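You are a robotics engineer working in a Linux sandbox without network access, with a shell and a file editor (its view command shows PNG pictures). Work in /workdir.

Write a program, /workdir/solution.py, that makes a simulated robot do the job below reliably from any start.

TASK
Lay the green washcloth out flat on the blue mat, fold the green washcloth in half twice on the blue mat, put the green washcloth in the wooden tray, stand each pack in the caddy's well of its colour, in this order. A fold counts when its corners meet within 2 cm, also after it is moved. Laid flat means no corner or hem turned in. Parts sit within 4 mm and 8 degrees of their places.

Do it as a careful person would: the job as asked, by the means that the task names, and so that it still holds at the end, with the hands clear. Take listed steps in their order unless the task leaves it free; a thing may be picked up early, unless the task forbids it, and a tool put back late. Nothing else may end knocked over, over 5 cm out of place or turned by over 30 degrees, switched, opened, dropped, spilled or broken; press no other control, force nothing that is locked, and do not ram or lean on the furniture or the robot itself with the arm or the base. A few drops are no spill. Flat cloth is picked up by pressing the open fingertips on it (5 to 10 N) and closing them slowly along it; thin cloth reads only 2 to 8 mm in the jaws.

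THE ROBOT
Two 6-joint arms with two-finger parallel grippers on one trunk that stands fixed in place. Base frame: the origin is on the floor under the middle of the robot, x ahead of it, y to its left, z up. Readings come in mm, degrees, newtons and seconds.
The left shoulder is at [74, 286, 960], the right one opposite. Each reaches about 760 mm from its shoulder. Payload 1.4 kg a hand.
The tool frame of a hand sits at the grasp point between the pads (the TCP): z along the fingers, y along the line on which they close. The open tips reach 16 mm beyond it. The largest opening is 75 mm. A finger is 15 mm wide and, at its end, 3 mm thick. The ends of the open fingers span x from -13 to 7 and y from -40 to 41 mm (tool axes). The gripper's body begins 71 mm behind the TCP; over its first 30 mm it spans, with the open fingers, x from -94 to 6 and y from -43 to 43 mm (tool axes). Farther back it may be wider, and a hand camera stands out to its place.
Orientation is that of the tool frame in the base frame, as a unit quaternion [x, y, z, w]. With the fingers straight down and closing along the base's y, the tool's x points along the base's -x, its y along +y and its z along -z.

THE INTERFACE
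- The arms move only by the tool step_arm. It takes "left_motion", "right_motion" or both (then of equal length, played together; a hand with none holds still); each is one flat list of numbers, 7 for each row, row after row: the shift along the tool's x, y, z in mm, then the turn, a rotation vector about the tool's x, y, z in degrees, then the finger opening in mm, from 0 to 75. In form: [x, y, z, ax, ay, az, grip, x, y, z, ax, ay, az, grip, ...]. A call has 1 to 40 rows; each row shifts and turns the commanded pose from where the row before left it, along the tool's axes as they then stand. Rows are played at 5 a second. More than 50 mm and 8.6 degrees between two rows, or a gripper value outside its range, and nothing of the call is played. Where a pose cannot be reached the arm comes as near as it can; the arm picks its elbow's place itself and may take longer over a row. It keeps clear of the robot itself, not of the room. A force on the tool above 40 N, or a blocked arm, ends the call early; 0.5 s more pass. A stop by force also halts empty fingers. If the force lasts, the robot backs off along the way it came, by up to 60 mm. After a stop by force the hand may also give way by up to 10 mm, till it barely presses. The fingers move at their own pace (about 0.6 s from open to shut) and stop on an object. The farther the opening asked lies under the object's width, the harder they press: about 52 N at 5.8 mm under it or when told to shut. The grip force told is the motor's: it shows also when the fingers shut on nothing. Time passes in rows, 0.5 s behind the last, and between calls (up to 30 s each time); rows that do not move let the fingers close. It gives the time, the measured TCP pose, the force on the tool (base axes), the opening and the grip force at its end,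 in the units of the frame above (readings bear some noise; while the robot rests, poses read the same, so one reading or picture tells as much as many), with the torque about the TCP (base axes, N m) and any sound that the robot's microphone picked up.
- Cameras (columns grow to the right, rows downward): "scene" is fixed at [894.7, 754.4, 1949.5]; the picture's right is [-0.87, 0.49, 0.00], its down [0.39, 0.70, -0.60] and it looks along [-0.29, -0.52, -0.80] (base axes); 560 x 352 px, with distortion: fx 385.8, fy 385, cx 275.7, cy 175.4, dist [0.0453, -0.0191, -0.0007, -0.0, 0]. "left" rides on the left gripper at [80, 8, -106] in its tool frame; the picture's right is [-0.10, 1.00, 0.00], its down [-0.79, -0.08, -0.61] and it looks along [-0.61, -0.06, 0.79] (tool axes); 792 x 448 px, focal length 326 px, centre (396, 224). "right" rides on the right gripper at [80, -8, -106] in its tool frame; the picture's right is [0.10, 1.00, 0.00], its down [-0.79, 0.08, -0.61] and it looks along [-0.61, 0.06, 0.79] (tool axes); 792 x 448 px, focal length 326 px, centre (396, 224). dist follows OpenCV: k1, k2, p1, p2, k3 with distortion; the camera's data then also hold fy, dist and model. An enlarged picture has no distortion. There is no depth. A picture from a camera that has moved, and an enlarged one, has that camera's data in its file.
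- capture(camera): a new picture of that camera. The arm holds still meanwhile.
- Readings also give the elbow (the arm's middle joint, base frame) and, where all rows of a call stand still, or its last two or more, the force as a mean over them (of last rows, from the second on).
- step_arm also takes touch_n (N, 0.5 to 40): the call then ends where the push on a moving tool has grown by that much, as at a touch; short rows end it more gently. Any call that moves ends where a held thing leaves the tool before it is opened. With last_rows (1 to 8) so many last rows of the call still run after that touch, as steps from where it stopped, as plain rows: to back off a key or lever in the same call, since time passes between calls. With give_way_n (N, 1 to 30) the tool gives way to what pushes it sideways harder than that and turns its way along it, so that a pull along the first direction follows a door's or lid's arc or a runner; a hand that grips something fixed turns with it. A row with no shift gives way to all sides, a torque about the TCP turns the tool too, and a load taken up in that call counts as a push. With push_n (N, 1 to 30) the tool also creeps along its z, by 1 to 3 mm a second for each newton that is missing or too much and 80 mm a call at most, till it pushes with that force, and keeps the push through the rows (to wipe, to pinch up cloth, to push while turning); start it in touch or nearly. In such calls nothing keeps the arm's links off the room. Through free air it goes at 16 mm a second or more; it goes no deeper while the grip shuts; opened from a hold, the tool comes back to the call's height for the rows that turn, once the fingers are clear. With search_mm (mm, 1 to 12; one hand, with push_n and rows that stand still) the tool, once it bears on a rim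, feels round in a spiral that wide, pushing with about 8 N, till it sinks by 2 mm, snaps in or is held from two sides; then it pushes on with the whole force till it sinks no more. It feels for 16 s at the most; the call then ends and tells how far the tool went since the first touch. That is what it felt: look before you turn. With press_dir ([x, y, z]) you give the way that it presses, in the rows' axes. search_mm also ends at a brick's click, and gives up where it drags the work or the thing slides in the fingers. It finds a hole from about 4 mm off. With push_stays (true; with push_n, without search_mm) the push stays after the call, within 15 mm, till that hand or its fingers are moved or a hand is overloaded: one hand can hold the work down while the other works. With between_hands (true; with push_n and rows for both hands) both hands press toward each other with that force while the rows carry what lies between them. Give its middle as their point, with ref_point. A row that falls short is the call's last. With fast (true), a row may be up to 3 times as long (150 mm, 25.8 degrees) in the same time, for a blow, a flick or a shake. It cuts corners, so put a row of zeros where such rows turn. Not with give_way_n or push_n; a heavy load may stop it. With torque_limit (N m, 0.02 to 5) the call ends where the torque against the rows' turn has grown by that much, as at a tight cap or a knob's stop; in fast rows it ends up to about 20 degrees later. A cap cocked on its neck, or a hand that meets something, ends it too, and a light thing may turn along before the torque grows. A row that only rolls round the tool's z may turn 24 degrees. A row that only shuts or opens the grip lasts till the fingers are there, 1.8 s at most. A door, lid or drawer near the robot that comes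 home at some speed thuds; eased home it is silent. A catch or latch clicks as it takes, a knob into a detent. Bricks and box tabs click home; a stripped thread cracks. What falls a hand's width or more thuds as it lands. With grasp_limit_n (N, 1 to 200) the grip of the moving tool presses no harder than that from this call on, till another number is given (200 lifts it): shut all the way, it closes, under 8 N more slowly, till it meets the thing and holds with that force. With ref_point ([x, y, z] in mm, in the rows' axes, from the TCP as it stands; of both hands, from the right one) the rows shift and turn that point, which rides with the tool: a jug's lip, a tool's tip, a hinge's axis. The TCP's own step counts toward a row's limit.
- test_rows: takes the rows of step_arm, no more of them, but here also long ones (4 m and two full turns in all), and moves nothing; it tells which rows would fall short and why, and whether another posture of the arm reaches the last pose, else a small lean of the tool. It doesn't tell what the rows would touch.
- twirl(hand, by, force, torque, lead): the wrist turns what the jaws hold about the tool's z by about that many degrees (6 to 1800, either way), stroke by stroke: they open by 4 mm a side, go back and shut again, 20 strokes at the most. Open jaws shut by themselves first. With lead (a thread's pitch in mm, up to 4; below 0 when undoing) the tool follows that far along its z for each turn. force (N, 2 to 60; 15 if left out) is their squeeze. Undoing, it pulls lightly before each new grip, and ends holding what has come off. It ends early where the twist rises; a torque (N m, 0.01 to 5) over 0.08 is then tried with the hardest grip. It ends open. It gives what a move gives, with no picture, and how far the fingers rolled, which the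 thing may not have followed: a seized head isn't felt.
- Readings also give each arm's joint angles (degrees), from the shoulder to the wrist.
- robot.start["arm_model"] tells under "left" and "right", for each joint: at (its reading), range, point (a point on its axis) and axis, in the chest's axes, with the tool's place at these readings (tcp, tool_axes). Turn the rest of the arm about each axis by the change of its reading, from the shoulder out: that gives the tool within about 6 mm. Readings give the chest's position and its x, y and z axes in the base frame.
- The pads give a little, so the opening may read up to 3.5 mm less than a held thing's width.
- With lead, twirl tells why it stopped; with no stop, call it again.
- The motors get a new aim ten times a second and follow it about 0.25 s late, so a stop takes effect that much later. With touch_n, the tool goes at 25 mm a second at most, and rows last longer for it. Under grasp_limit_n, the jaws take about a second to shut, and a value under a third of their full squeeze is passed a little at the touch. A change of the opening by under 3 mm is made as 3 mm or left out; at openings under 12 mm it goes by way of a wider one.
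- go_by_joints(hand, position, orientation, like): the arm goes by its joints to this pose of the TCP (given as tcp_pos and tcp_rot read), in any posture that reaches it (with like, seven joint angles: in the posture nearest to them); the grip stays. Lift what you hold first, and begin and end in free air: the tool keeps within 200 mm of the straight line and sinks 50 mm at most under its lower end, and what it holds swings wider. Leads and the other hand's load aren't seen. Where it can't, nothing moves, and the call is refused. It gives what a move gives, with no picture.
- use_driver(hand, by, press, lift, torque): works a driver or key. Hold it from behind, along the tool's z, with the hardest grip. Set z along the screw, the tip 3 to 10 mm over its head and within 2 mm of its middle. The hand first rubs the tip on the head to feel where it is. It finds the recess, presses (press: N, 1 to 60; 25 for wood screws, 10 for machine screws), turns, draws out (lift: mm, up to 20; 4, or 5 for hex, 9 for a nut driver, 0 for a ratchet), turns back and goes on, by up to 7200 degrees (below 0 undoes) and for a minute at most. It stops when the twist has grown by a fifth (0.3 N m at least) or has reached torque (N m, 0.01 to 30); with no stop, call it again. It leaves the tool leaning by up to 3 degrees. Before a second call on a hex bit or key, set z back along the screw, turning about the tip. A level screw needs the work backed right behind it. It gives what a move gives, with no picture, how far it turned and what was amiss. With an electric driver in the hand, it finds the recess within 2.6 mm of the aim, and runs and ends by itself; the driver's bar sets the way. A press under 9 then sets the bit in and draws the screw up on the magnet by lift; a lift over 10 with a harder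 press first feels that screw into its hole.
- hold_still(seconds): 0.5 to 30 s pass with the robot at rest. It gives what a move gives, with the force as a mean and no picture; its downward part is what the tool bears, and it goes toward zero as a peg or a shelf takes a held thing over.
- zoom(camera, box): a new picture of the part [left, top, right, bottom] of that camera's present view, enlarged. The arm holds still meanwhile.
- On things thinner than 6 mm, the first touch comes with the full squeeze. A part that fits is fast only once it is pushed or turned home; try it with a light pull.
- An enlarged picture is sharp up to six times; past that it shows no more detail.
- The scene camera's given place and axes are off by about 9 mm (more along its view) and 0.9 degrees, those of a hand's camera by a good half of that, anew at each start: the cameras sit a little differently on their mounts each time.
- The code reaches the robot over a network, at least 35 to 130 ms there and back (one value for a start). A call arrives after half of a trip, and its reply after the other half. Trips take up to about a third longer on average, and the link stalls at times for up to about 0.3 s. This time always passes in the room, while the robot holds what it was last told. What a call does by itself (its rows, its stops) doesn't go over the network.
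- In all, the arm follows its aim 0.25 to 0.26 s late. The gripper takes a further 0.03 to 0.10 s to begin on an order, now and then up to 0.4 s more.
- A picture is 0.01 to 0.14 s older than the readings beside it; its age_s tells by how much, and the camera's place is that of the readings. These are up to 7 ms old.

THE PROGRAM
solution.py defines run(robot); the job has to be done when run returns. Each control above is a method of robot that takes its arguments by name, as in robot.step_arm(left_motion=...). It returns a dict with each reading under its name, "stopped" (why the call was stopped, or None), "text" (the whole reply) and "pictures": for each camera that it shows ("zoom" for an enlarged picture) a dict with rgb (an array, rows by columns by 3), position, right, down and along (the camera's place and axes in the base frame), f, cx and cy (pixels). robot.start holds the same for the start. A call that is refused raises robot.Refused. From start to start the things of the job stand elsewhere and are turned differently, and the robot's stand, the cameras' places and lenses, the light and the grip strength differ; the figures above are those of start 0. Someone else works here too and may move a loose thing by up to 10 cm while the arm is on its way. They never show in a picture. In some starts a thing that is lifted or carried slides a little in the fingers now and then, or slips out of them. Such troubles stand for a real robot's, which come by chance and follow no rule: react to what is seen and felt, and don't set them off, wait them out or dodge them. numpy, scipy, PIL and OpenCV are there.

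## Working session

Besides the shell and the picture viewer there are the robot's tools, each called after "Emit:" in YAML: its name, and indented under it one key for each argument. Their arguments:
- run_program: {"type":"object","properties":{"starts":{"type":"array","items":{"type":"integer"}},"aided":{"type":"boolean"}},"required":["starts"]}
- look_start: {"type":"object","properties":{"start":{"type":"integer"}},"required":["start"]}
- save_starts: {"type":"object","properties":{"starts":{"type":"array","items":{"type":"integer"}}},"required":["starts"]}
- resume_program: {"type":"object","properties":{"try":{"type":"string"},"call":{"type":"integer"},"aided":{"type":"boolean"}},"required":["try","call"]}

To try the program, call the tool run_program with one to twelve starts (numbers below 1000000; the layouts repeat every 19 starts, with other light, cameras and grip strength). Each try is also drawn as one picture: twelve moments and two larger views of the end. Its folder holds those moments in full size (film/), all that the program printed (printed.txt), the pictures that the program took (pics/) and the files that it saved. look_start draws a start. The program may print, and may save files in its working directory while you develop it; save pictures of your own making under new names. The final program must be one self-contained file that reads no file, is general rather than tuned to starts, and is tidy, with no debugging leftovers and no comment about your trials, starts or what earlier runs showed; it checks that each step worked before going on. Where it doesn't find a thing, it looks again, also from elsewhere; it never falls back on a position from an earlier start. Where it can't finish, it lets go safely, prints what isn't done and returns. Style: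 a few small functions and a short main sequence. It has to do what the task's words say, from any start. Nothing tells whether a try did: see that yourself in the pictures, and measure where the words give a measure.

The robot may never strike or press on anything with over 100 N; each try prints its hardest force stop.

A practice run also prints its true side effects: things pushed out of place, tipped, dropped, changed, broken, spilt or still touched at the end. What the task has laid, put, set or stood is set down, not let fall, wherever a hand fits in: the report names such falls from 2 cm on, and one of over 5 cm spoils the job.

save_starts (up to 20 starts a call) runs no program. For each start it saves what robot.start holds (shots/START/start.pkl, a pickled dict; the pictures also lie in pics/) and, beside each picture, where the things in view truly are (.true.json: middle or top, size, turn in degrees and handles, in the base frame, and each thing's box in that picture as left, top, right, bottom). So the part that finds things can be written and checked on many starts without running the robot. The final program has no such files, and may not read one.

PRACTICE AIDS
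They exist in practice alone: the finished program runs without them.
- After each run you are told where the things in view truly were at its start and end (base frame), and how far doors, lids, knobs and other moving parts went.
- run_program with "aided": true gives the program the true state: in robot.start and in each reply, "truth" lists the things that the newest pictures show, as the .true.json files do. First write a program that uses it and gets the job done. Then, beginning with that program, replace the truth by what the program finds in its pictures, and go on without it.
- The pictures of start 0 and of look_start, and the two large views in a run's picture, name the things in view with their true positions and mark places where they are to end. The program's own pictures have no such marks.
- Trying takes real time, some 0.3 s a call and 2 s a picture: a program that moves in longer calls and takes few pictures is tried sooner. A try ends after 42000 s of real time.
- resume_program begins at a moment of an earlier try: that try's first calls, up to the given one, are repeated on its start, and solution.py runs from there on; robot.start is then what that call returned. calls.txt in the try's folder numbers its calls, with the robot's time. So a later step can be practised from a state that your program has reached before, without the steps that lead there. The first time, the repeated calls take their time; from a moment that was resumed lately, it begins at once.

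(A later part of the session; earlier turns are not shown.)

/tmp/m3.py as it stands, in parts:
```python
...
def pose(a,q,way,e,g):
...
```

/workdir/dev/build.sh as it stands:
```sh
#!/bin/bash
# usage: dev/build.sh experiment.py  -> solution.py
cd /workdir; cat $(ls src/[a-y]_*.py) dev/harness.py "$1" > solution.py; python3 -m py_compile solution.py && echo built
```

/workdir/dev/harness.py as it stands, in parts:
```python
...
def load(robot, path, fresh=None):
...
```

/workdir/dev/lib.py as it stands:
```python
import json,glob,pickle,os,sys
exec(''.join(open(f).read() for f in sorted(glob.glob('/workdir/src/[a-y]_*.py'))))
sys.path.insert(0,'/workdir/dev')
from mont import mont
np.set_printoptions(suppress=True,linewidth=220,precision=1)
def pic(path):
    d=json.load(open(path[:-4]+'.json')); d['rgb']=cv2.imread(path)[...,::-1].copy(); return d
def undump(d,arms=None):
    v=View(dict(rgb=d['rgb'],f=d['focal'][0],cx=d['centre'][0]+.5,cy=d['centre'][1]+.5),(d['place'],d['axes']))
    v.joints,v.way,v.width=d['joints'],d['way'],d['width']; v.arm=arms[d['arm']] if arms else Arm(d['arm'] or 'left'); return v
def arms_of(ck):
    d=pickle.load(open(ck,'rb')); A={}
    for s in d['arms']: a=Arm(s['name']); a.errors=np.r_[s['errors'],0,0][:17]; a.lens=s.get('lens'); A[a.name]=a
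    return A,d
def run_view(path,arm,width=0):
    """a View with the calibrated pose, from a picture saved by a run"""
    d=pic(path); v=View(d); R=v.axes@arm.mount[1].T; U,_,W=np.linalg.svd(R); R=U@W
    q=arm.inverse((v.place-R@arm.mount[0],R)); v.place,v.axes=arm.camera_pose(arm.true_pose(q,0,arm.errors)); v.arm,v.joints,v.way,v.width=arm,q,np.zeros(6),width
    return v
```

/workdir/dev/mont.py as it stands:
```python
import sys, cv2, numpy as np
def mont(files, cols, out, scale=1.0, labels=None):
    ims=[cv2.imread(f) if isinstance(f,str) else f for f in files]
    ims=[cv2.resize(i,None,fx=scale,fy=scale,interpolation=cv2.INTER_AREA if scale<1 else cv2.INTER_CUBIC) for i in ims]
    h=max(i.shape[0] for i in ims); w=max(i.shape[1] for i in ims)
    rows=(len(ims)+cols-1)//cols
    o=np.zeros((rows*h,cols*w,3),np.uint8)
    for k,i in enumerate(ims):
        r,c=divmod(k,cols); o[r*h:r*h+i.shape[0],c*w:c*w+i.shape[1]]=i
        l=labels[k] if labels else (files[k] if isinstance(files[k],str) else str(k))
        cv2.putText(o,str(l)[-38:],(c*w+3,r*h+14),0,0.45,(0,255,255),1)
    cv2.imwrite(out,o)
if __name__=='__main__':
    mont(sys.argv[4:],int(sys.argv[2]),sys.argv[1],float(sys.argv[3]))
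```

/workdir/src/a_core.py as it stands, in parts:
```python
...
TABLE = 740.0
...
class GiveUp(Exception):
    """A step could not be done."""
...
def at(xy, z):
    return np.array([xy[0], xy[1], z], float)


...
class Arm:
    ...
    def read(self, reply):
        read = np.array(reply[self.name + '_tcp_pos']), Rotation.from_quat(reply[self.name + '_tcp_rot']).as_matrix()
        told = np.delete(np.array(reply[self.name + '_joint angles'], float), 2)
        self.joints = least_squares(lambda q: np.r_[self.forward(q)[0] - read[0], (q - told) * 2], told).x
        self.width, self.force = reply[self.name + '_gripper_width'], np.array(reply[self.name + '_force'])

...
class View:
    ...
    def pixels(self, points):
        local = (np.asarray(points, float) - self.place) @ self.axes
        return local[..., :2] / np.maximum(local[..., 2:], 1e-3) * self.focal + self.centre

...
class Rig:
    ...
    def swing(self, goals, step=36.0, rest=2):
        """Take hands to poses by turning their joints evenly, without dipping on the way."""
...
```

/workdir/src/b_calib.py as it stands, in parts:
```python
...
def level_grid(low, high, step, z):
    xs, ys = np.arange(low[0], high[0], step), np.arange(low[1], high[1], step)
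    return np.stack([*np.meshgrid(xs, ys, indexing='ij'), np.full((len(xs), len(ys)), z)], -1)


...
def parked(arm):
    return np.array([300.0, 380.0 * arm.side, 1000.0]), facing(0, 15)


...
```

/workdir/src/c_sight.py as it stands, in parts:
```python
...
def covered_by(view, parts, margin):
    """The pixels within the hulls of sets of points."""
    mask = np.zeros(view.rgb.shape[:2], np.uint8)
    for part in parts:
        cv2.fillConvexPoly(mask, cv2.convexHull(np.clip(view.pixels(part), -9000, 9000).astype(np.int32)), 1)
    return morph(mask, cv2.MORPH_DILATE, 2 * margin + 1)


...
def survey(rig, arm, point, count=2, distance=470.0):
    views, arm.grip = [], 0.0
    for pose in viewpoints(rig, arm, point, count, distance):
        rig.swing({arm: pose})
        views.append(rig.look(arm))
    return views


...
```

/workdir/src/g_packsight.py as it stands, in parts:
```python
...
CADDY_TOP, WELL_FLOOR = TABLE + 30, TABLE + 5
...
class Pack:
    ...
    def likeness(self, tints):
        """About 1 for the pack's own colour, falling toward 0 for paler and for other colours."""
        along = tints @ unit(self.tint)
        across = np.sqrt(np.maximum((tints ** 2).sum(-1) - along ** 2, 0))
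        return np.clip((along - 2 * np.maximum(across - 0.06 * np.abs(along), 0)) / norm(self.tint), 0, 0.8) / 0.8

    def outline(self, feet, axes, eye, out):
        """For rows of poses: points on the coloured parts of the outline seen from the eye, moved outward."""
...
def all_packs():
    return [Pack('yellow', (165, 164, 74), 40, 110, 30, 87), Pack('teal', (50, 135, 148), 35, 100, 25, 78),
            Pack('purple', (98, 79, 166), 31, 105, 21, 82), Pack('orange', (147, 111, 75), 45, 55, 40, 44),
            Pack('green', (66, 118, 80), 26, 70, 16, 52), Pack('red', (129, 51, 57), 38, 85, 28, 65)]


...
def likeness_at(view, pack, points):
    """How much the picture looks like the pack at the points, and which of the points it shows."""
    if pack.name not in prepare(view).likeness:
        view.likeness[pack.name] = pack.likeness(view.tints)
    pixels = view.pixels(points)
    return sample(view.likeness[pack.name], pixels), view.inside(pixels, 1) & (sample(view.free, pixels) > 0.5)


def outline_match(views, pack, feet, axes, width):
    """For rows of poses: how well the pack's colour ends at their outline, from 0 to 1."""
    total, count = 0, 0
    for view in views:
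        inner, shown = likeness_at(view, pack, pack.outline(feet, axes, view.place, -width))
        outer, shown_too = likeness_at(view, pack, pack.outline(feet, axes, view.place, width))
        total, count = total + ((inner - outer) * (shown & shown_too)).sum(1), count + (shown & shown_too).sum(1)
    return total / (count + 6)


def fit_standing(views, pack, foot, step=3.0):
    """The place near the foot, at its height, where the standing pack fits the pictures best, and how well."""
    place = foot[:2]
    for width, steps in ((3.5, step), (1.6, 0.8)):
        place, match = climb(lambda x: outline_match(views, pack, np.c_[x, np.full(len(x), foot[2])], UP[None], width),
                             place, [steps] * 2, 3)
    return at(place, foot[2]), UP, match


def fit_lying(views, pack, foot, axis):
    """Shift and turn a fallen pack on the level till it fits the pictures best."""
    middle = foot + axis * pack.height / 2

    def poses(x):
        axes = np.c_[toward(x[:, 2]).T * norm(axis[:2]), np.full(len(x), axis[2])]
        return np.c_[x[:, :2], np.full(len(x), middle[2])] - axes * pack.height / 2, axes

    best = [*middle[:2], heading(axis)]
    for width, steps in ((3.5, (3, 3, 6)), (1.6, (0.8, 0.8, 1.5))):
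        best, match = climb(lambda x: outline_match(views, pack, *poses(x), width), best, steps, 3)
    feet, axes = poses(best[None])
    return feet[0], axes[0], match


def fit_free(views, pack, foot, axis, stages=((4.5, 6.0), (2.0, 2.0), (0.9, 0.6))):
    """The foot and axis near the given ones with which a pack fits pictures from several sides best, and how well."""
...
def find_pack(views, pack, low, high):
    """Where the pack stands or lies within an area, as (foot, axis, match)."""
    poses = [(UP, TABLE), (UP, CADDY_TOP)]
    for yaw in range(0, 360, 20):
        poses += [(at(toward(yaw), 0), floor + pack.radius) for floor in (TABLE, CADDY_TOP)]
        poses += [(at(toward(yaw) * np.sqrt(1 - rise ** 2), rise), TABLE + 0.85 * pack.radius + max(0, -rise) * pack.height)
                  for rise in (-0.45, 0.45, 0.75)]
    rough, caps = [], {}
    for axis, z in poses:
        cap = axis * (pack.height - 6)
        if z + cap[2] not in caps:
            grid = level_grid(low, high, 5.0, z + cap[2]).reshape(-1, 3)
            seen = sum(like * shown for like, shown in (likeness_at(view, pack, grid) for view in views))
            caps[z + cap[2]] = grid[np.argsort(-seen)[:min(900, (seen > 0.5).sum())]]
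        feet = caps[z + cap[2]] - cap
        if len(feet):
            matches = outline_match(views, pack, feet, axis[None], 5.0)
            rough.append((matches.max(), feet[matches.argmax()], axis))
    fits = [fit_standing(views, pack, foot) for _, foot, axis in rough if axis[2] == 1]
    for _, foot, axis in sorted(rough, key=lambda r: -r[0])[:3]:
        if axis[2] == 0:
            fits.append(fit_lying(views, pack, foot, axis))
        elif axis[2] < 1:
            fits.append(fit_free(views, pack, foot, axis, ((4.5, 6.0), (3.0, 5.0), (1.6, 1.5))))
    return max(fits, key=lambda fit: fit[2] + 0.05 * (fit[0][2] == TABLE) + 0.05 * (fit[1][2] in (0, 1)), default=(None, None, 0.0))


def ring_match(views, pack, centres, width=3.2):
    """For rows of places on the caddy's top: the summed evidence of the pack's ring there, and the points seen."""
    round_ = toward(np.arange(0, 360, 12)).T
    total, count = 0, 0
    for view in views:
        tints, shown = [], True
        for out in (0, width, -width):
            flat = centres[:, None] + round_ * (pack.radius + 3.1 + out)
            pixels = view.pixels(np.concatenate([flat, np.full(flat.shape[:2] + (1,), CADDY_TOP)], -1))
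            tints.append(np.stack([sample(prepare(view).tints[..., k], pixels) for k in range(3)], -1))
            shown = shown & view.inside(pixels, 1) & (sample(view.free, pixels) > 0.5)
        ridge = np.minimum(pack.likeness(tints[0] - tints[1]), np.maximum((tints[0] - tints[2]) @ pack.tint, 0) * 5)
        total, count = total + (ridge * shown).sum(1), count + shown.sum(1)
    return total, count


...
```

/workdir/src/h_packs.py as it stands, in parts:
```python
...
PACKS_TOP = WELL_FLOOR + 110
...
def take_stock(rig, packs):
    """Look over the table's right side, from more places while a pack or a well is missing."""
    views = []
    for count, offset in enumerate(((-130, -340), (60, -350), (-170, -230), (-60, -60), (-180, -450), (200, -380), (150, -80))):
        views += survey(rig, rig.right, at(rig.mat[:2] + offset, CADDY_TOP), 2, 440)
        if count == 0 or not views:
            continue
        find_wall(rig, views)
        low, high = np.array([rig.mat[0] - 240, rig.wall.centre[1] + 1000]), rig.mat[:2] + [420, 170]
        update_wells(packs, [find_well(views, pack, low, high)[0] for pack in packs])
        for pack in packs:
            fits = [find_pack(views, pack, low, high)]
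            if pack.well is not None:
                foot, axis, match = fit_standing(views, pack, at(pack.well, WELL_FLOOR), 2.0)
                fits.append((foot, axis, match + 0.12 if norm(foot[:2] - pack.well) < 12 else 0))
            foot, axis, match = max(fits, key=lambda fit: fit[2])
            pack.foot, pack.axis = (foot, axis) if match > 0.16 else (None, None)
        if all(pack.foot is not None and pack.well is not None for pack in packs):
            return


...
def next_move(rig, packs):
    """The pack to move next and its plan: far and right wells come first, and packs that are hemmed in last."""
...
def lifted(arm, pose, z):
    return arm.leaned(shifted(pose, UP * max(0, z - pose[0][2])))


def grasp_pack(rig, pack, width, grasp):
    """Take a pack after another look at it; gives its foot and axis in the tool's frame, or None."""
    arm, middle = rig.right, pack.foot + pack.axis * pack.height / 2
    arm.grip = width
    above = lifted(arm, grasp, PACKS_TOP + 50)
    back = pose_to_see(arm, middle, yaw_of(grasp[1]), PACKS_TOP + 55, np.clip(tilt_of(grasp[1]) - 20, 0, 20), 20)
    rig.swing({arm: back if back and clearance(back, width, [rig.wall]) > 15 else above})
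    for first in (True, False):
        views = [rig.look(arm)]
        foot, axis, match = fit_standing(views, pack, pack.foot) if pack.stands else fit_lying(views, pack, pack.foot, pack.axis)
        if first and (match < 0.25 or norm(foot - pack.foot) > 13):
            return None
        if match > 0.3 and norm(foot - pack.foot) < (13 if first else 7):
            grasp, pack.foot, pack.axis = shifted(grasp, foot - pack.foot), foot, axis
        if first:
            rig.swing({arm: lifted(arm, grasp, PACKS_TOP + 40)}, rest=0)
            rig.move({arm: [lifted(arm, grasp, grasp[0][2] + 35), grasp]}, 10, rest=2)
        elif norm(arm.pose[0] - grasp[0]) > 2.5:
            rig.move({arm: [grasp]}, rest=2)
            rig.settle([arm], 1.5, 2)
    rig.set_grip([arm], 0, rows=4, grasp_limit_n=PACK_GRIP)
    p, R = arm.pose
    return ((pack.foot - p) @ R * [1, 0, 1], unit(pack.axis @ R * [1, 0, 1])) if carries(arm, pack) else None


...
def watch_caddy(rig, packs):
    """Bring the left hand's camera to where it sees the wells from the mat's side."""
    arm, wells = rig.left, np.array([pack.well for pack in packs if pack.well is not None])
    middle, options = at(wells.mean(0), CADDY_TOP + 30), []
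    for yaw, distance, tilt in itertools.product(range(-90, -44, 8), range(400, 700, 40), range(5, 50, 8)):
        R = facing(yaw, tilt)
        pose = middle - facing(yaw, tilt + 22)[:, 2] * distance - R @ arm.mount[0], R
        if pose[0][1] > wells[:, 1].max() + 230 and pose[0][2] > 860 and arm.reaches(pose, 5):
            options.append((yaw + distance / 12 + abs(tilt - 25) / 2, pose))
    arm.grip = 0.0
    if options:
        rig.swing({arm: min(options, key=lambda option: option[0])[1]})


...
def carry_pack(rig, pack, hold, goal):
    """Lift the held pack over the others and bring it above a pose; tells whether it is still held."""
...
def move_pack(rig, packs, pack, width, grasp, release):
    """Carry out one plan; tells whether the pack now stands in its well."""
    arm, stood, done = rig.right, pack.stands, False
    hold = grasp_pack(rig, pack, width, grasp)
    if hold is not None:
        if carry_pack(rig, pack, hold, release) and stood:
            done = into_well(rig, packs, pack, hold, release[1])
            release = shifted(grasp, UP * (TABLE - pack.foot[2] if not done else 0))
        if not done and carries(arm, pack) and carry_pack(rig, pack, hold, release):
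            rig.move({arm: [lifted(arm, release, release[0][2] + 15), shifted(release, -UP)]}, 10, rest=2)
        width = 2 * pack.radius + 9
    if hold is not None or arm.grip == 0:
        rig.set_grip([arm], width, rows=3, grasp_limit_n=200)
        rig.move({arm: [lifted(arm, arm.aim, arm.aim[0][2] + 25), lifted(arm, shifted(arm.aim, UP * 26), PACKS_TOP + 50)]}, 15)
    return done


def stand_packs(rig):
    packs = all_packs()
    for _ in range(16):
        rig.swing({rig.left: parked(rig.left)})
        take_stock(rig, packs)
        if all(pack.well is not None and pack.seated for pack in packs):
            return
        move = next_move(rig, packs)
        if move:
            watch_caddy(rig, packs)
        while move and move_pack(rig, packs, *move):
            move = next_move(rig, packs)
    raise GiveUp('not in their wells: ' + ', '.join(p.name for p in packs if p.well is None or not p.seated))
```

View /tmp/o.png

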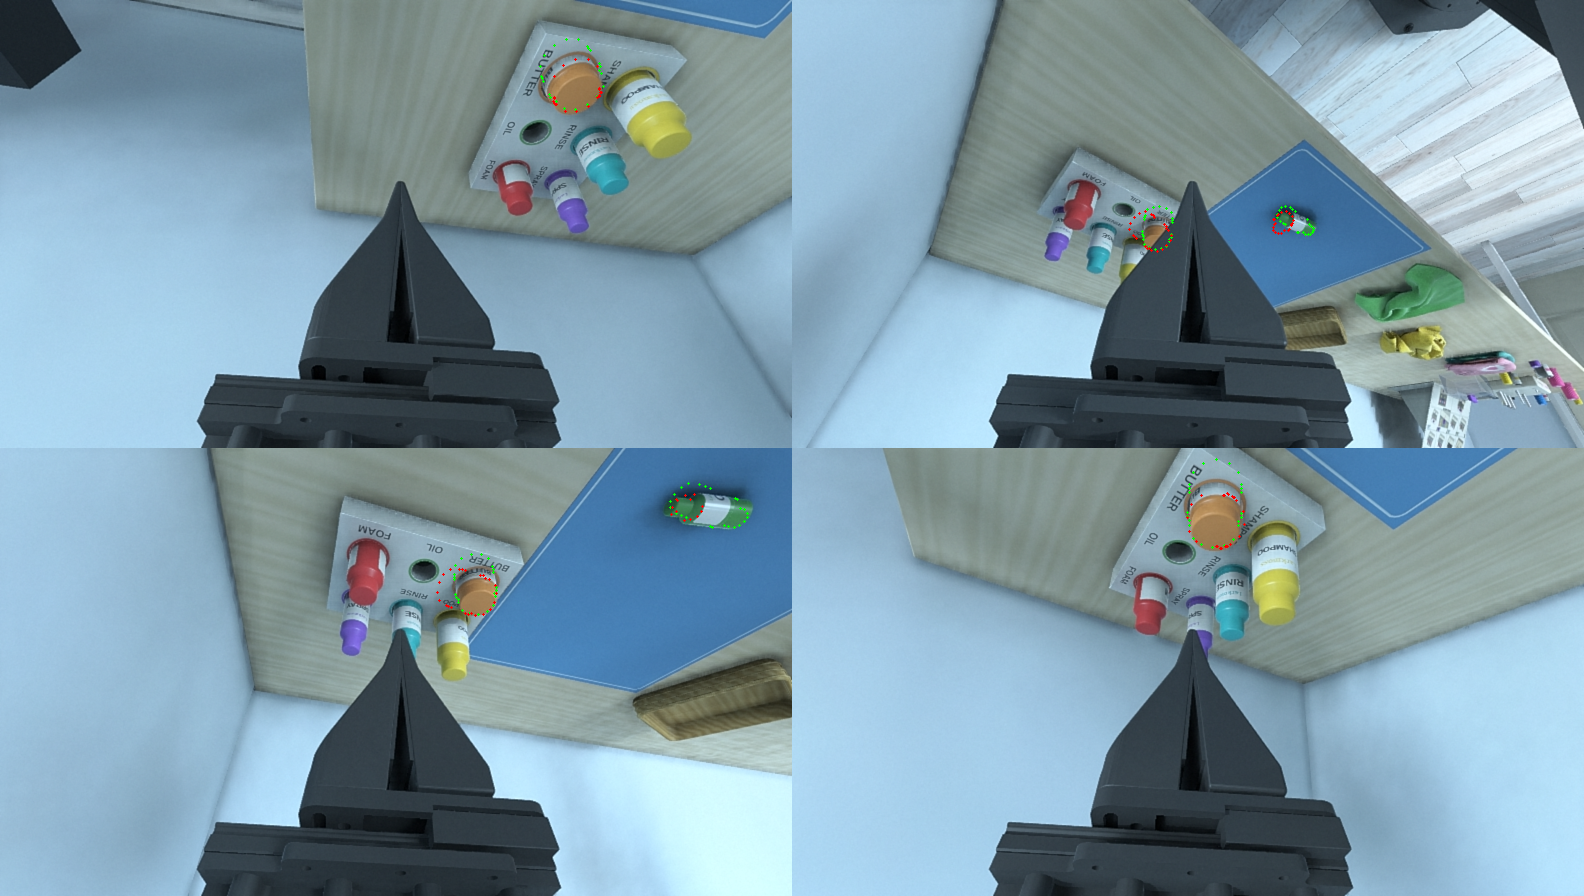

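```bash
cd /workdir && python3 - <<'E'
p='src/g_packsight.py'; s=open(p).read()
old=s[s.index("    total, count = 0, 0\n    for view in views:\n        inner, shown"):s.index("def fit_standing")]
new='''    total, count = 0, 0
    for view in views:
        points = pack.outline(feet, axes, view.place, -width)
        inner, shown = likeness_at(view, pack, points)
        outer, shown_too = likeness_at(view, pack, pack.outline(feet, axes, view.place, width))
        shown &= shown_too & ((feet[:, 2:] != WELL_FLOOR) | (points[..., 2] > CADDY_TOP))
        total, count = total + ((inner - outer) * shown).sum(1), count + shown.sum(1)
    return total / (count + 6)


'''
s=s.replace(old,new)
old=s[s.index("    fits = [fit_standing(views, pack, foot) for"):s.index("def ring_match")]
new='''    fits = [fit_standing(views, pack, foot) for _, foot, axis in rough if axis[2] == 1]
    if pack.well is not None:
        fits.append(fit_standing(views, pack, at(pack.well, WELL_FLOOR), 2.0))
    rough.sort(key=lambda item: -item[0])
    for _, foot, axis in [item for item in rough if item[2][2] == 0][:2]:
        fits += [fit_lying(views, pack, foot, axis), fit_lying(views, pack, foot + axis * pack.height, -axis)]
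    for _, foot, axis in [item for item in rough[:4] if item[2][2] not in (0, 1)][:2]:
        fits.append(fit_free(views, pack, foot, axis, ((4.5, 6.0), (3.0, 5.0), (1.6, 1.5))))
    return likeliest(views, pack, fits) if fits else (None, None, 0.0)


def likeliest(views, pack, fits):
    """Of several fits, the one that matches well, covers most of the pack's colour and rests in a usual way."""
    covered = np.zeros(len(fits))
    for view in views:
        colour = (view.likeness[pack.name] > 0.6) & view.free
        covered += [(colour & covered_by(view, pack.outline(foot[None], axis[None], view.place, 2), 0)).sum()
                    for foot, axis, _ in fits]
    usual = [0.1 * (axis[2] in (0, 1)) + 0.05 * (foot[2] == TABLE) + 0.1 * (foot[2] == WELL_FLOOR) for foot, axis, _ in fits]
    return fits[np.argmax([fit[2] for fit in fits] + 0.4 * covered / (covered.max() + 1) + usual)]


'''
s=s.replace(old,new); open(p,'w').write(s)
p='src/h_packs.py'; s=open(p).read()
old=s[s.index("            fits = [find_pack(views, pack, low, high)]"):s.index("            pack.foot, pack.axis = (foot, axis) if match > 0.16")]
new='''            foot, axis, match = find_pack(views, pack, low, high)
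            if match > 0.16 and axis[2] < 1:
                middle = foot + axis * pack.height / 2
                close = survey(rig, rig.right, middle, 3, 370)
                if len(close) > 1:
                    foot, axis, match = find_pack(close, pack, middle[:2] - 110, middle[:2] + 110)
'''
s=s.replace(old,new)
old=s[s.index("        move = next_move(rig, packs)\n        if move:"):s.index("    raise GiveUp('not in their")]
new='''        move, watching = next_move(rig, packs), False
        while move:
            clear_of_left = move[0].stands and move[0].foot[1] < rig.mat[1] - 130
            if watching and not clear_of_left:
                rig.swing({rig.left: parked(rig.left)})
            watching = move_pack(rig, packs, *move)
            move = next_move(rig, packs) if watching else None
'''
s=s.replace(old,new)
s=s.replace("""        if carry_pack(rig, pack, hold, release) and stood:
""","""        if carry_pack(rig, pack, hold, release) and stood:
            watch_caddy(rig, packs)
""")
s=s.replace("""    if options:
        rig.swing({arm: min(options, key=lambda option: option[0])[1]})
""","""    if options and arm.pose[0][1] > wells[:, 1].max() + 480:
        rig.swing({arm: min(options, key=lambda option: option[0])[1]})
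""")
s=s.replace("""            rig.swing({arm: lifted(arm, grasp, PACKS_TOP + 40)}, rest=0)
            rig.move({arm: [lifted(arm, grasp, grasp[0][2] + 35), grasp]}, 10, rest=2)
""","""            if not (rig.swing({arm: lifted(arm, grasp, PACKS_TOP + 40)}, rest=0)
                    and rig.move({arm: [lifted(arm, grasp, grasp[0][2] + 35), grasp]}, 10, rest=2)):
                rig.move({arm: [lifted(arm, arm.aim, PACKS_TOP + 50)]}, 15)
                return None
""")
open(p,'w').write(s)
E
cat > /tmp/t.py <<'E'
exec(open('dev/lib.py').read()); import time
A,d=arms_of('runs/022_start9/ck_cal.pkl'); P=all_packs()
W=dict(yellow=(670,-394.5),teal=(669,-456),purple=(669,-520),orange=(603,-394.5),green=(603,-458),red=(603,-521.5))
for ns in ((231,234,236,238),(309,311,313,315),(330,333,335,337),(374,376,378,381),(446,449,451,453)):
    V=[run_view(f'runs/023_start9/pics/{n}_right.png',A['right']) for n in ns]; t=time.time()
    for p in P:
        p.well=np.array(W[p.name]); f,a,m=find_pack(V,p,np.array([325,-690]),np.array([985,20]))
        print(p.name,f,a if a is None or a[2]<1 else '',round(m,2),end=' | ')
    print(round(time.time()-t,1))
E
python3 /tmp/t.py
```

```text
yellow [ 671.7 -396.4  745. ]  0.51 | teal [ 669.2 -456.8  745. ]  0.54 | purple [ 670.2 -521.1  745. ]  0.57 | orange [ 475.2 -625.1  740. ]  0.4 | green [ 509.2 -474.   753.4] [0.9 0.1 0.5] 0.71 | red [ 604.  -522.8  745. ]  0.63 | 11.0
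yellow [ 671.3 -395.2  745. ]  0.39 | teal [ 667.3 -458.3  745. ]  0.41 | purple [ 667.5 -520.5  745. ]  0.51 | orange [ 604.6 -395.2  745. ]  0.47 | green [ 462.5 -254.7  753. ] [-0.  1. -0.] 0.32 | red [ 602.6 -522.1  745. ]  0.5 | 10.8
yellow [ 671.1 -395.8  745. ]  0.47 | teal [ 670.3 -457.5  745. ]  0.52 | purple [ 669.8 -520.8  745. ]  0.57 | orange [ 603.9 -395.3  745. ]  0.63 | green [ 461.8 -255.6  753. ] [0. 1. 0.] 0.34 | red [ 603.7 -522.5  745. ]  0.62 | 11.8
yellow [ 672.1 -396.3  745. ]  0.5 | teal [ 670.  -457.1  745. ]  0.55 | purple [ 670.5 -521.2  745. ]  0.57 | orange [ 604.8 -395.7  745. ]  0.65 | green [ 462.5 -255.5  753. ] [ 0.  1. -0.] 0.34 | red [ 604.4 -522.9  745. ]  0.64 | 12.1
yellow [ 671.9 -394.7  745. ]  0.37 | teal [ 666.6 -458.4  745. ]  0.44 | purple [ 667.6 -521.   745. ]  0.47 | orange [ 605.5 -393.4  745. ]  0.44 | green [ 451.  -239.8  783. ] [0.5 0.8 0. ] 0.33 | red [ 601.7 -522.3  745. ]  0.46 | 12.5
```

```bash
cd /workdir && cat > /tmp/t.py <<'E'
exec(open('dev/lib.py').read()); import time
A,d=arms_of('runs/022_start9/ck_cal.pkl'); p=all_packs()[4]
V=[run_view(f'runs/023_start9/pics/{n}_right.png',A['right']) for n in (309,311,313,315)]
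_l=likeliest; F=[]
def likeliest(v,p,fits): F.extend(fits); return _l(v,p,fits)
find_pack(V,p,np.array([325,-690]),np.array([985,20]))
for f in F: print(*f)
ims=[]
for v in V[1:3]+[run_view(f'runs/023_start9/pics/{n}_right.png',A['right'],42) for n in (319,384)]:
    c=v.pixels([462,-220,753.]).astype(int); likeness_at(v,p,np.zeros((1,3))); x0,y0=np.clip(c-[70,50],0,[652,348])
    im=cv2.resize(v.rgb[y0:y0+100,x0:x0+140,::-1],None,fx=3,fy=3); L=cv2.resize((v.likeness['green'][y0:y0+100,x0:x0+140]*255).astype(np.uint8),None,fx=3,fy=3)
    for f,col in zip([f for f in F if f[1][2]==0][:2],((0,0,255),(0,255,255))):
        for q in v.pixels(p.outline(f[0][None],f[1][None],v.place,0)[0]): cv2.circle(im,tuple(int(x) for x in (q-[x0,y0])*3+1),2,col,-1)
    ims.append(np.vstack([im,np.dstack([L]*3)]))
cv2.imwrite('/tmp/o.png',np.hstack(ims))
E
python3 /tmp/t.py
```

```text
[ 451.9 -289.7  740. ] [0. 0. 1.] 0.15006353237010814
[475.5 -28.7 770. ] [0. 0. 1.] 0.14246784845987956
[ 453.1 -184.3  753. ] [ 0.2 -1.   0. ] 0.29363153598926683
[ 462.5 -254.7  753. ] [-0.  1. -0.] 0.3204421643857603
[ 462.2 -254.4  753. ] [0. 1. 0.] 0.3163464864095052
[ 453.2 -184.3  753. ] [ 0.2 -1.  -0. ] 0.29403290925202547
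[ 468.9 -237.3  749.8] [-0.2 -0.7  0.7] 0.3681441401344474
```

View /tmp/o.png

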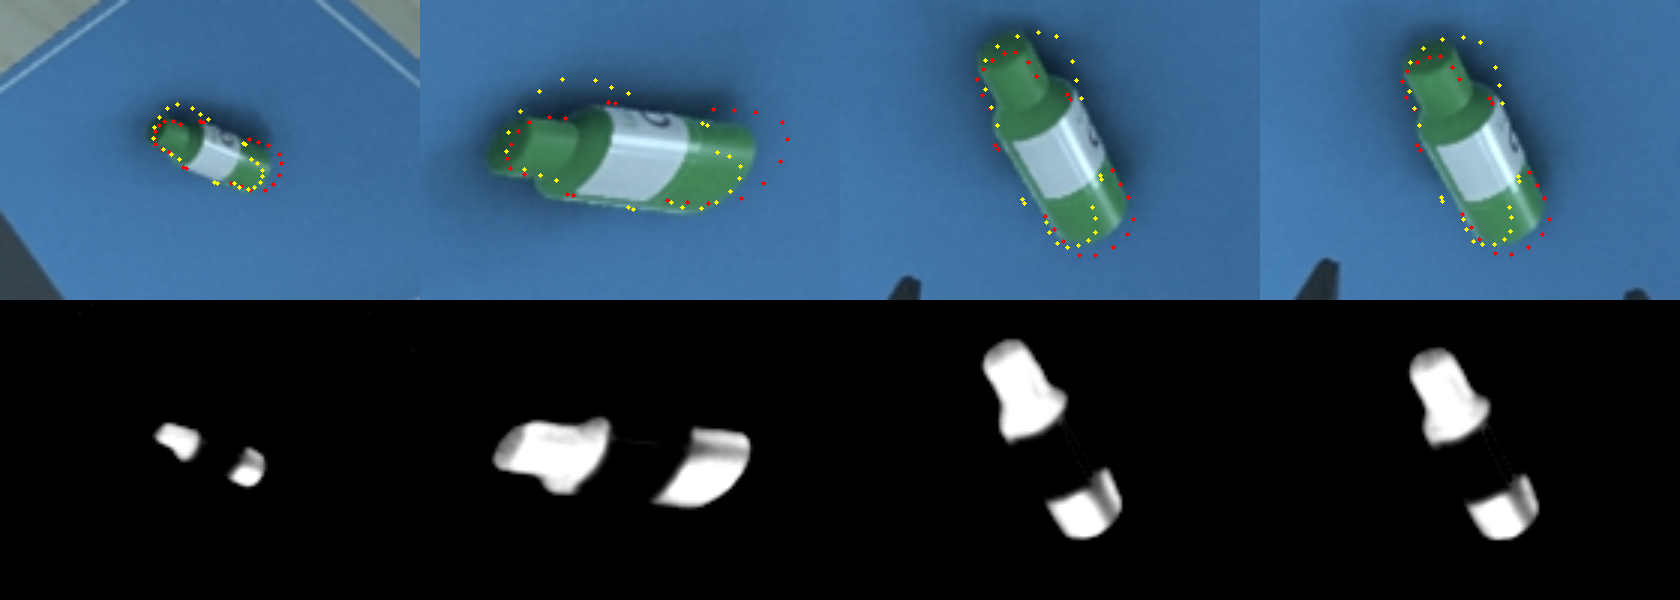

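```bash
cd /workdir && python3 - <<'E'
p='src/g_packsight.py'; s=open(p).read()
s=s.replace("for width, steps in ((3.5, (3, 3, 6)), (1.6, (0.8, 0.8, 1.5))):","for width, steps in ((4.5, (4, 4, 7)), (2.8, (1, 1, 2))):")
s=s.replace("((4.5, 6.0), (3.0, 5.0), (1.6, 1.5))","((4.5, 6.0), (3.5, 5.0), (2.8, 1.5))")
s=s.replace("""    return fits[np.argmax([fit[2] for fit in fits] + 0.4 * covered / (covered.max() + 1) + usual)]
""","""    matches = outline_match(views, pack, np.array([fit[0] for fit in fits]), np.array([fit[1] for fit in fits]), 2.8)
    best = np.argmax(matches + 0.4 * covered / (covered.max() + 1) + usual)
    return *fits[best][:2], matches[best]
""")
open(p,'w').write(s)
p='src/h_packs.py'; s=open(p).read()
s=s.replace("if match > 0.16 and axis[2] < 1","if match > 0.22 and axis[2] < 1").replace("(foot, axis) if match > 0.16 else","(foot, axis) if match > 0.22 else")
open(p,'w').write(s)
E
cat > /tmp/t.py <<'E'
exec(open('dev/lib.py').read()); import time
A,d=arms_of('runs/022_start9/ck_cal.pkl'); P=all_packs()
W=dict(yellow=(670,-394.5),teal=(669,-456),purple=(669,-520),orange=(603,-394.5),green=(603,-458),red=(603,-521.5))
for ns in ((231,234,236,238),(309,311,313,315),(330,333,335,337),(446,449,451,453)):
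    V=[run_view(f'runs/023_start9/pics/{n}_right.png',A['right']) for n in ns]; t=time.time()
    for p in P[3:]:
        p.well=np.array(W[p.name]); f,a,m=find_pack(V,p,np.array([325,-690]),np.array([985,20]))
        print(p.name,f,a if a is None or a[2]<1 else '',round(m,2),end=' | ')
    print(round(time.time()-t,1))
E
python3 /tmp/t.py; dev/build.sh dev/e16.py
```

```text
orange [ 475.2 -625.1  740. ]  0.6 | green [ 509.1 -474.1  753.2] [0.9 0.1 0.5] 0.85 | red [ 604.  -522.8  745. ]  0.83 | 5.4
orange [ 604.6 -395.2  745. ]  0.66 | green [ 458.2 -186.9  753. ] [ 0.2 -1.   0. ] 0.46 | red [ 602.6 -522.1  745. ]  0.76 | 5.1
orange [ 603.9 -395.3  745. ]  0.79 | green [ 458.2 -188.2  753. ] [ 0.2 -1.   0. ] 0.47 | red [ 603.7 -522.5  745. ]  0.83 | 5.0
orange [ 605.5 -393.4  745. ]  0.6 | green [ 469.2 -244.9  783. ] [0.3 1.  0. ] 0.42 | red [ 601.7 -522.3  745. ]  0.69 | 5.2
built
```

Emit:
resume_program:
  try: "runs/022_start9"
  call: 193
  aided: true

```text
start 9: the program ran to its end; ended at 995 s after 282 calls; force stops 0; side effects: none; picture: runs/024_start9/film.png
truly, at the start (base frame, mm): green washcloth middle [489.0, 192.0, 754.0], its own corners [[566.0, 170.0, 747.0], [550.0, 104.0, 743.0], [408.0, 71.0, 743.0], [411.0, 319.0, 744.0]], 52% lying open; blue mat top [578.0, -150.0, 741.0], turned -90.0 degrees; towel basket top [755.0, 177.0, 745.0], turned -114.0 degrees; baby shampoo bottle middle [409.0, -637.0, 795.0], turned 147.0 degrees; hair rinse bottle middle [527.0, -533.0, 790.0], turned -137.0 degrees; curl spray can middle [450.0, -504.0, 792.0], turned -86.0 degrees; hair butter jar middle [479.0, -626.0, 767.0], turned -103.0 degrees; scalp oil bottle middle [505.0, -476.0, 775.0], turned 17.0 degrees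; hair foam bottle middle [430.0, -416.0, 782.0], turned 100.0 degrees
truly, at the end (base frame, mm): green washcloth middle [489.0, 192.0, 754.0], its own corners [[566.0, 170.0, 747.0], [550.0, 104.0, 743.0], [408.0, 71.0, 743.0], [411.0, 319.0, 744.0]], 52% lying open; blue mat top [578.0, -150.0, 741.0], turned -90.0 degrees; towel basket top [755.0, 177.0, 745.0], turned -114.0 degrees; baby shampoo bottle middle [678.0, -397.0, 800.0], turned -148.0 degrees; hair rinse bottle middle [677.0, -459.0, 795.0], turned -125.0 degrees; curl spray can middle [677.0, -523.0, 797.0], turned -93.0 degrees; hair butter jar middle [609.0, -395.0, 772.0], turned -60.0 degrees; scalp oil bottle middle [609.0, -461.0, 780.0], turned -27.0 degrees; hair foam bottle middle [610.0, -524.0, 787.0], turned 96.0 degrees; yellow toddler t-shirt middle [597.0, 491.0, 760.0], its own corners (two of the hem, then the upper outer ends) [[552.0, 513.0, 741.0], [584.0, 509.0, 742.0], [535.0, 522.0, 743.0], [627.0, 438.0, 741.0]], the middle of its top edge [604.0, 561.0, 742.0], 28% lying open; white hair wash caddy middle [638.0, -460.0, 755.0], turned -90.0 degrees
done
```

```bash
cd /workdir && grep -v '^  #' runs/024_start9/log.txt | grep -v '^  wells\|^CHECK\|^HELD' | sed 's/((yellow teal purple orange green red))*//; s/STOCK.*(.green/STOCK green/; s/, (.red.*//' | cut -c1-150 | head -40; grep 'left the tool\|short' runs/024_start9/log.txt | cut -c1-200
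```

```text
STOCK green', '[507.9, -472.2, 752.3]', '[0.89, 0.07, 0.46]')
next_move  -> (orange 63.00 ([475.3, -625.9, 788.0] R(-53,56)) ([603.4, -395.3, 793.0] R(-10,56)))
grasp_pack (orange 63.00 ([475.3, -625.9, 788.0] R(-53,56))) -> ([38.3, 0.0, 27.8] [-0.83, 0.0, -0.56])
into_well  orange ([38.3, 0.0, 27.8] [-0.83, 0.0, -0.56]) R(-10,56)) -> True
next_move  -> (green 42.00 ([529.6, -470.6, 771.6] R(4,16)) ([465.7, -218.7, 762.0] R(-79,11)))
grasp_pack (green 42.00 ([529.6, -470.6, 771.6] R(4,16))) -> ([23.1, -0.0, 12.4] [-0.98, 0.0, -0.21])
STOCK green', '[461.7, -158.5, 753.0]', '[-0.43, 0.9, -0.0]')
next_move  -> (green 42.00 ([443.5, -120.7, 761.0] R(-64,48)) ([465.7, -218.7, 783.0] R(-79,42)))
grasp_pack (green 42.00 ([443.5, -120.7, 761.0] R(-64,48))) -> ([-22.6, 0.0, 36.3] [0.67, -0.0, -0.74])
STOCK green', '[470.5, -221.6, 753.0]', '[0.63, -0.78, 0.0]')
next_move  -> (green 42.00 ([496.8, -254.4, 761.0] R(-51,0)) ([465.7, -218.7, 762.0] R(-79,0)))
grasp_pack (green 42.00 ([496.8, -254.4, 761.0] R(-51,0))) -> ([42.4, 0.0, 10.0] [-1.0, -0.0, -0.0])
STOCK green', '[453.5, -176.2, 753.0]', '[0.2, -0.98, 0.0]')
next_move  -> (green 42.00 ([461.7, -217.4, 761.0] R(-259,48)) ([465.7, -218.7, 783.0] R(-79,42)))
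grasp_pack (green 42.00 ([461.7, -217.4, 761.0] R(-259,48))) -> ([-22.2, -0.0, 35.6] [0.67, -0.0, -0.74])
STOCK green', '[451.2, -173.4, 753.0]', '[0.2, -0.98, -0.0]')
next_move  -> (green 42.00 ([459.6, -214.5, 761.0] R(-258,48)) ([465.7, -218.7, 783.0] R(-79,42)))
grasp_pack (green 42.00 ([459.6, -214.5, 761.0] R(-258,48))) -> ([-24.5, 0.0, 37.5] [0.67, -0.0, -0.74])
STOCK green', '[463.1, -216.7, 740.0]', '')
next_move  -> (green 44.00 ([463.1, -216.7, 788.0] R(12,35)) ([605.1, -460.9, 793.0] R(-16,35)))
grasp_pack (green 44.00 ([463.1, -216.7, 788.0] R(12,35))) -> ([26.3, 0.0, 38.9] [-0.57, -0.0, -0.82])
STOCK green', '[461.6, -212.5, 740.0]', '')
next_move  -> (green 44.00 ([461.6, -212.5, 788.0] R(12,35)) ([605.6, -461.1, 793.0] R(-16,35)))
grasp_pack (green 44.00 ([461.6, -212.5, 788.0] R(12,35))) -> ([25.3, 0.0, 38.8] [-0.57, -0.0, -0.82])
into_well  green ([25.3, 0.0, 38.8] [-0.57, -0.0, -0.82]) R(-16,35)) -> True
next_move  -> None
STOCK green', '[602.2, -458.3, 745.0]', '')
  #286 t=540.0 rt=1.6 step_arm 17  r:[473.0, -218.0, 865.6] F[-0.7, 0.0, 0.2] w0.0 heard: thud stopped in row 4 (right hand): the held thing left the tool; the commanded pose is now the measured one
  #315 t=611.2 rt=2.7 step_arm 16  r:[471.5, -220.6, 811.1] F[-0.4, 1.1, 0.4] w0.7 stopped in row 10 (right hand): the held thing left the tool; the commanded pose is now the measured one
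  #370 t=739.5 rt=1.8 step_arm 9  r:[464.1, -211.9, 834.9] F[1.0, -1.2, -0.2] w0.7 stopped in row 5 (right hand): the held thing left the tool; the commanded pose is now the measured one
  #419 t=867.8 rt=1.3 step_arm 8  r:[473.3, -211.4, 882.8] F[-1.0, 0.9, -0.9] w3.3 stopped in row 6 (right hand): the held thing left the tool; the commanded pose is now the measured one
```

```bash
cd /workdir
cat dev/e14.py | cut -c1-220; cat > /tmp/t.py <<'E'
exec(open('dev/lib.py').read())
ims=[]
for s in (0,3,6,12):
    D=pickle.load(open(f'runs/019_start{s}/data.pkl','rb'))
    if s==0: print({k:(type(v),) for k,v in D.items()}); print(type(D['heap'][0]),len(D['heap']))
E
python3 /tmp/t.py
```

```text
def lean(R,d,ang):
    return rotmat(at(toward(heading(d)-90),0)*ang)@R
def drape(rig,s,trail,start,top,end_z,most,length=127):
    """hang, then lay against `trail`"""
    def pose(a,d,z,ang): 
        Rm=lean(s[a][1],trail,ang); return at(s[a][0]+trail*d,z)-Rm@TIP,Rm
    rig.move({a:[pose(a,0,800,0),pose(a,start+8,top+22,0)] for a in s},15,rest=3)
    yield
    h=top-end_z
    ws=[(start,top+6,0),(start-35,top-8,.3*most),(start-75,end_z+h*.62,.65*most),(start-112,end_z+h*.25,most),(start-135,end_z+3,most),(start-145,end_z,most)]
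    rig.move({a:[pose(a,*w) for w in ws] for a in s},15,rest=1)
    yield
def slip_out(rig,arms,trail,width=26):
    up={a:a.aim[1][:,1]*np.sign(a.aim[1][2,1])*min(1,abs(a.aim[1][2,1])*3) for a in arms}
    for a in arms: a.grip=width
    rig.move({a:[shifted(a.aim,up[a]*(width-a.width)/2)] for a in arms},4,rest=2)
    rig.move({a:[shifted(a.aim,-a.aim[1][:,2]*35-at(trail,0)*8),shifted(a.aim,-a.aim[1][:,2]*35+UP*50)] for a in arms},12)
def spread(C): return np.round(max(norm(a-b) for a in C for b in C))
def run(robot):
    rig=start(robot); L,R=rig.arms; T=rig.robot.truth; D={}
    calibrate(rig); rig.off=rig.mat[:2]-np.array(T['blue mat']['top'][:2]); m=rig.mat[:2]; bl=cloth_blocks(rig)
    save(rig,'cal')
    def keep(n,views):
        D[n]=dict(views=[dump_view(v) for v in views],truth=json.loads(json.dumps(T))); pickle.dump(dict(D=D,off=rig.off,mat=rig.mat,errors={a.name:a.errors for a in rig.arms}),open('data.pkl','wb'))
    import json
    c=np.array(T['green washcloth']['centre'][:2])+rig.off
    keep('heap',survey(rig,L,at(c,744),3))
    keep('tray',survey(rig,L,at(m+[170,325],780),2))
    rig.swing({L:parked(L)})
    keep('packs',survey(rig,R,at(m+[-50,-345],780),4,430)+survey(rig,R,at(m+[60,-310],770),2,300))
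    rig.swing({R:parked(R)})
    C=np.array(T['green washcloth']['own_corners'])[:,:2]+rig.off
    inw=unit(c-C[2]); p=C[2]+22*inw
    s={L:(p,hand_poses(L,p,[HOVER,735],heading(inw),bl,50,period=180)[0][1])}; hover(rig,s); keep('hover',[rig.look(L)]); log('pinch',pinch(rig,s),L.width)
    q=np.array([np.clip(m[0]-10,470,550),np.clip(m[1]-60,-110,-30)])
    rig.move({L:[tip_pose(p,768,s[L][1]),tip_pose(q,768,s[L][1]),tip_pose(q,752,s[L][1])]},rest=1); let_go(rig,[L])
    c=q+unit(p-q)*140
    V=survey(rig,L,at(c,744),2); rig.swing({L:parked(L)}); V+=survey(rig,R,at(c,744),1); rig.swing({R:parked(R)}); cloth_truth(rig); keep('dragged',V)
    save(rig,'dragged')
{'D': (<class 'dict'>,), 'off': (<class 'numpy.ndarray'>,), 'mat': (<class 'numpy.ndarray'>,), 'errors': (<class 'dict'>,)}Traceback (most recent call last):
  File "/tmp/t.py", line 5, in <module>
    if s==0: print({k:(type(v),) for k,v in D.items()}); print(type(D['heap'][0]),len(D['heap']))
                                                                    ~^^^^^^^^
KeyError: 'heap'
```

```bash
cd /workdir && cat > /tmp/t.py <<'E'
exec(open('dev/lib.py').read())
ims=[]
for key,ss in (('heap',(0,3,6,12)),('dragged',(0,11,6,12))):
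  for s in ss:
    X=pickle.load(open(f'runs/019_start{s}/data.pkl','rb')); d=X['D'][key]; t=d['truth']['green washcloth']
    v=undump(d['views'][1 if len(d['views'])>1 else 0]); c=np.array(t['centre'][:2])+X['off']
    g=level_grid(c-210,c+210,1.0,746)[::-1,::-1]; px=v.pixels(g).astype(np.float32)
    im=cv2.remap(v.rgb[...,::-1],px[...,0],px[...,1],cv2.INTER_LINEAR)
    for n,q in zip('DCBA',t['own_corners']):
        u=(c+210-np.array(q[:2])-X['off']); cv2.circle(im,(int(u[1]),int(u[0])),3,(0,0,255),-1); cv2.putText(im,n,(int(u[1])+5,int(u[0])),0,.5,(0,0,255))
    cv2.putText(im,f'{key} {s} {t["lies_open"]}',(5,15),0,.5,(255,255,255)); ims.append(im)
cv2.imwrite('/tmp/o.png',np.vstack([np.hstack(ims[:4]),np.hstack(ims[4:])]))
E
python3 /tmp/t.py
```

```text
Traceback (most recent call last):
  File "/tmp/t.py", line 12, in <module>
    cv2.imwrite('/tmp/o.png',np.vstack([np.hstack(ims[:4]),np.hstack(ims[4:])]))
                                        ~~~~~~~~~^^^^^^^^^
ValueError: all the input array dimensions except for the concatenation axis must match exactly, but along dimension 0, the array at index 0 has size 420 and the array at index 3 has size 421
```

View /tmp/o.png

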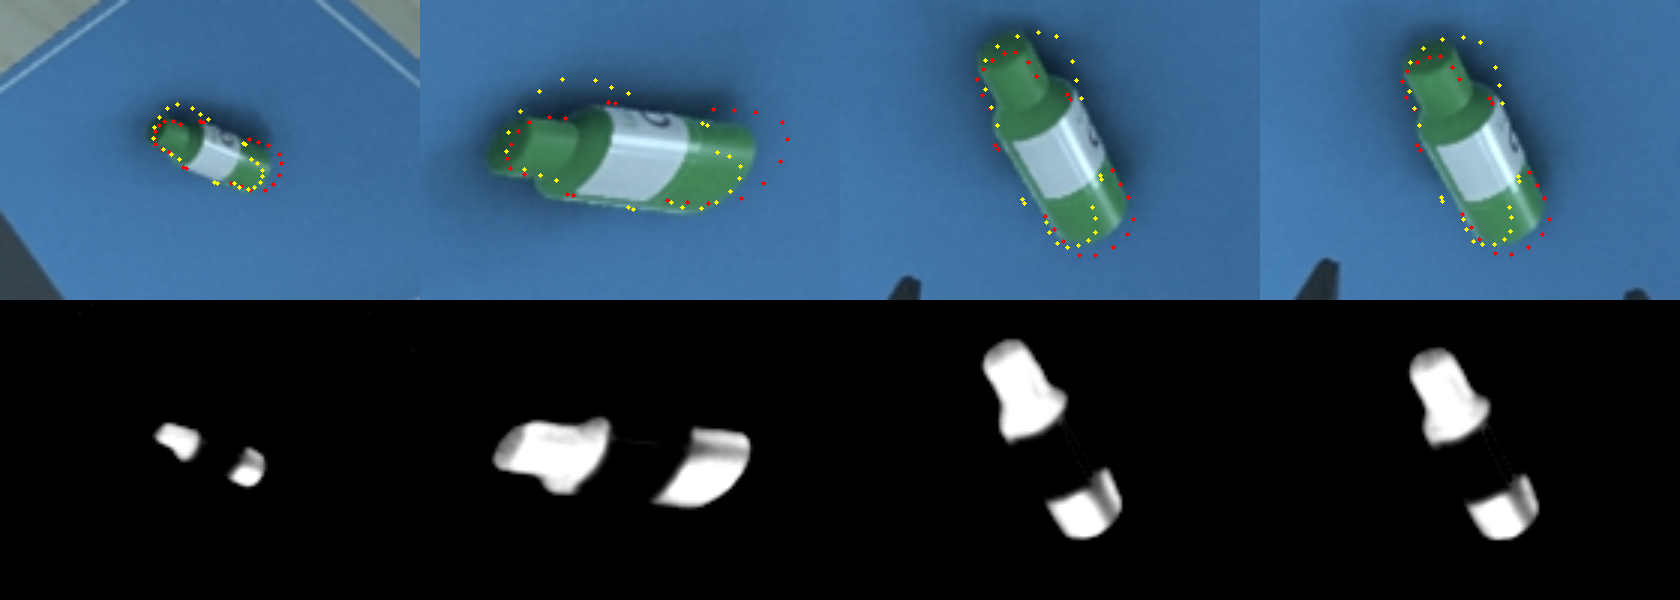

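```bash
cd /workdir && sed -i 's/ims.append(im)/ims.append(im[:420,:420])/' /tmp/t.py && python3 /tmp/t.py
```

```text
(no output)
```

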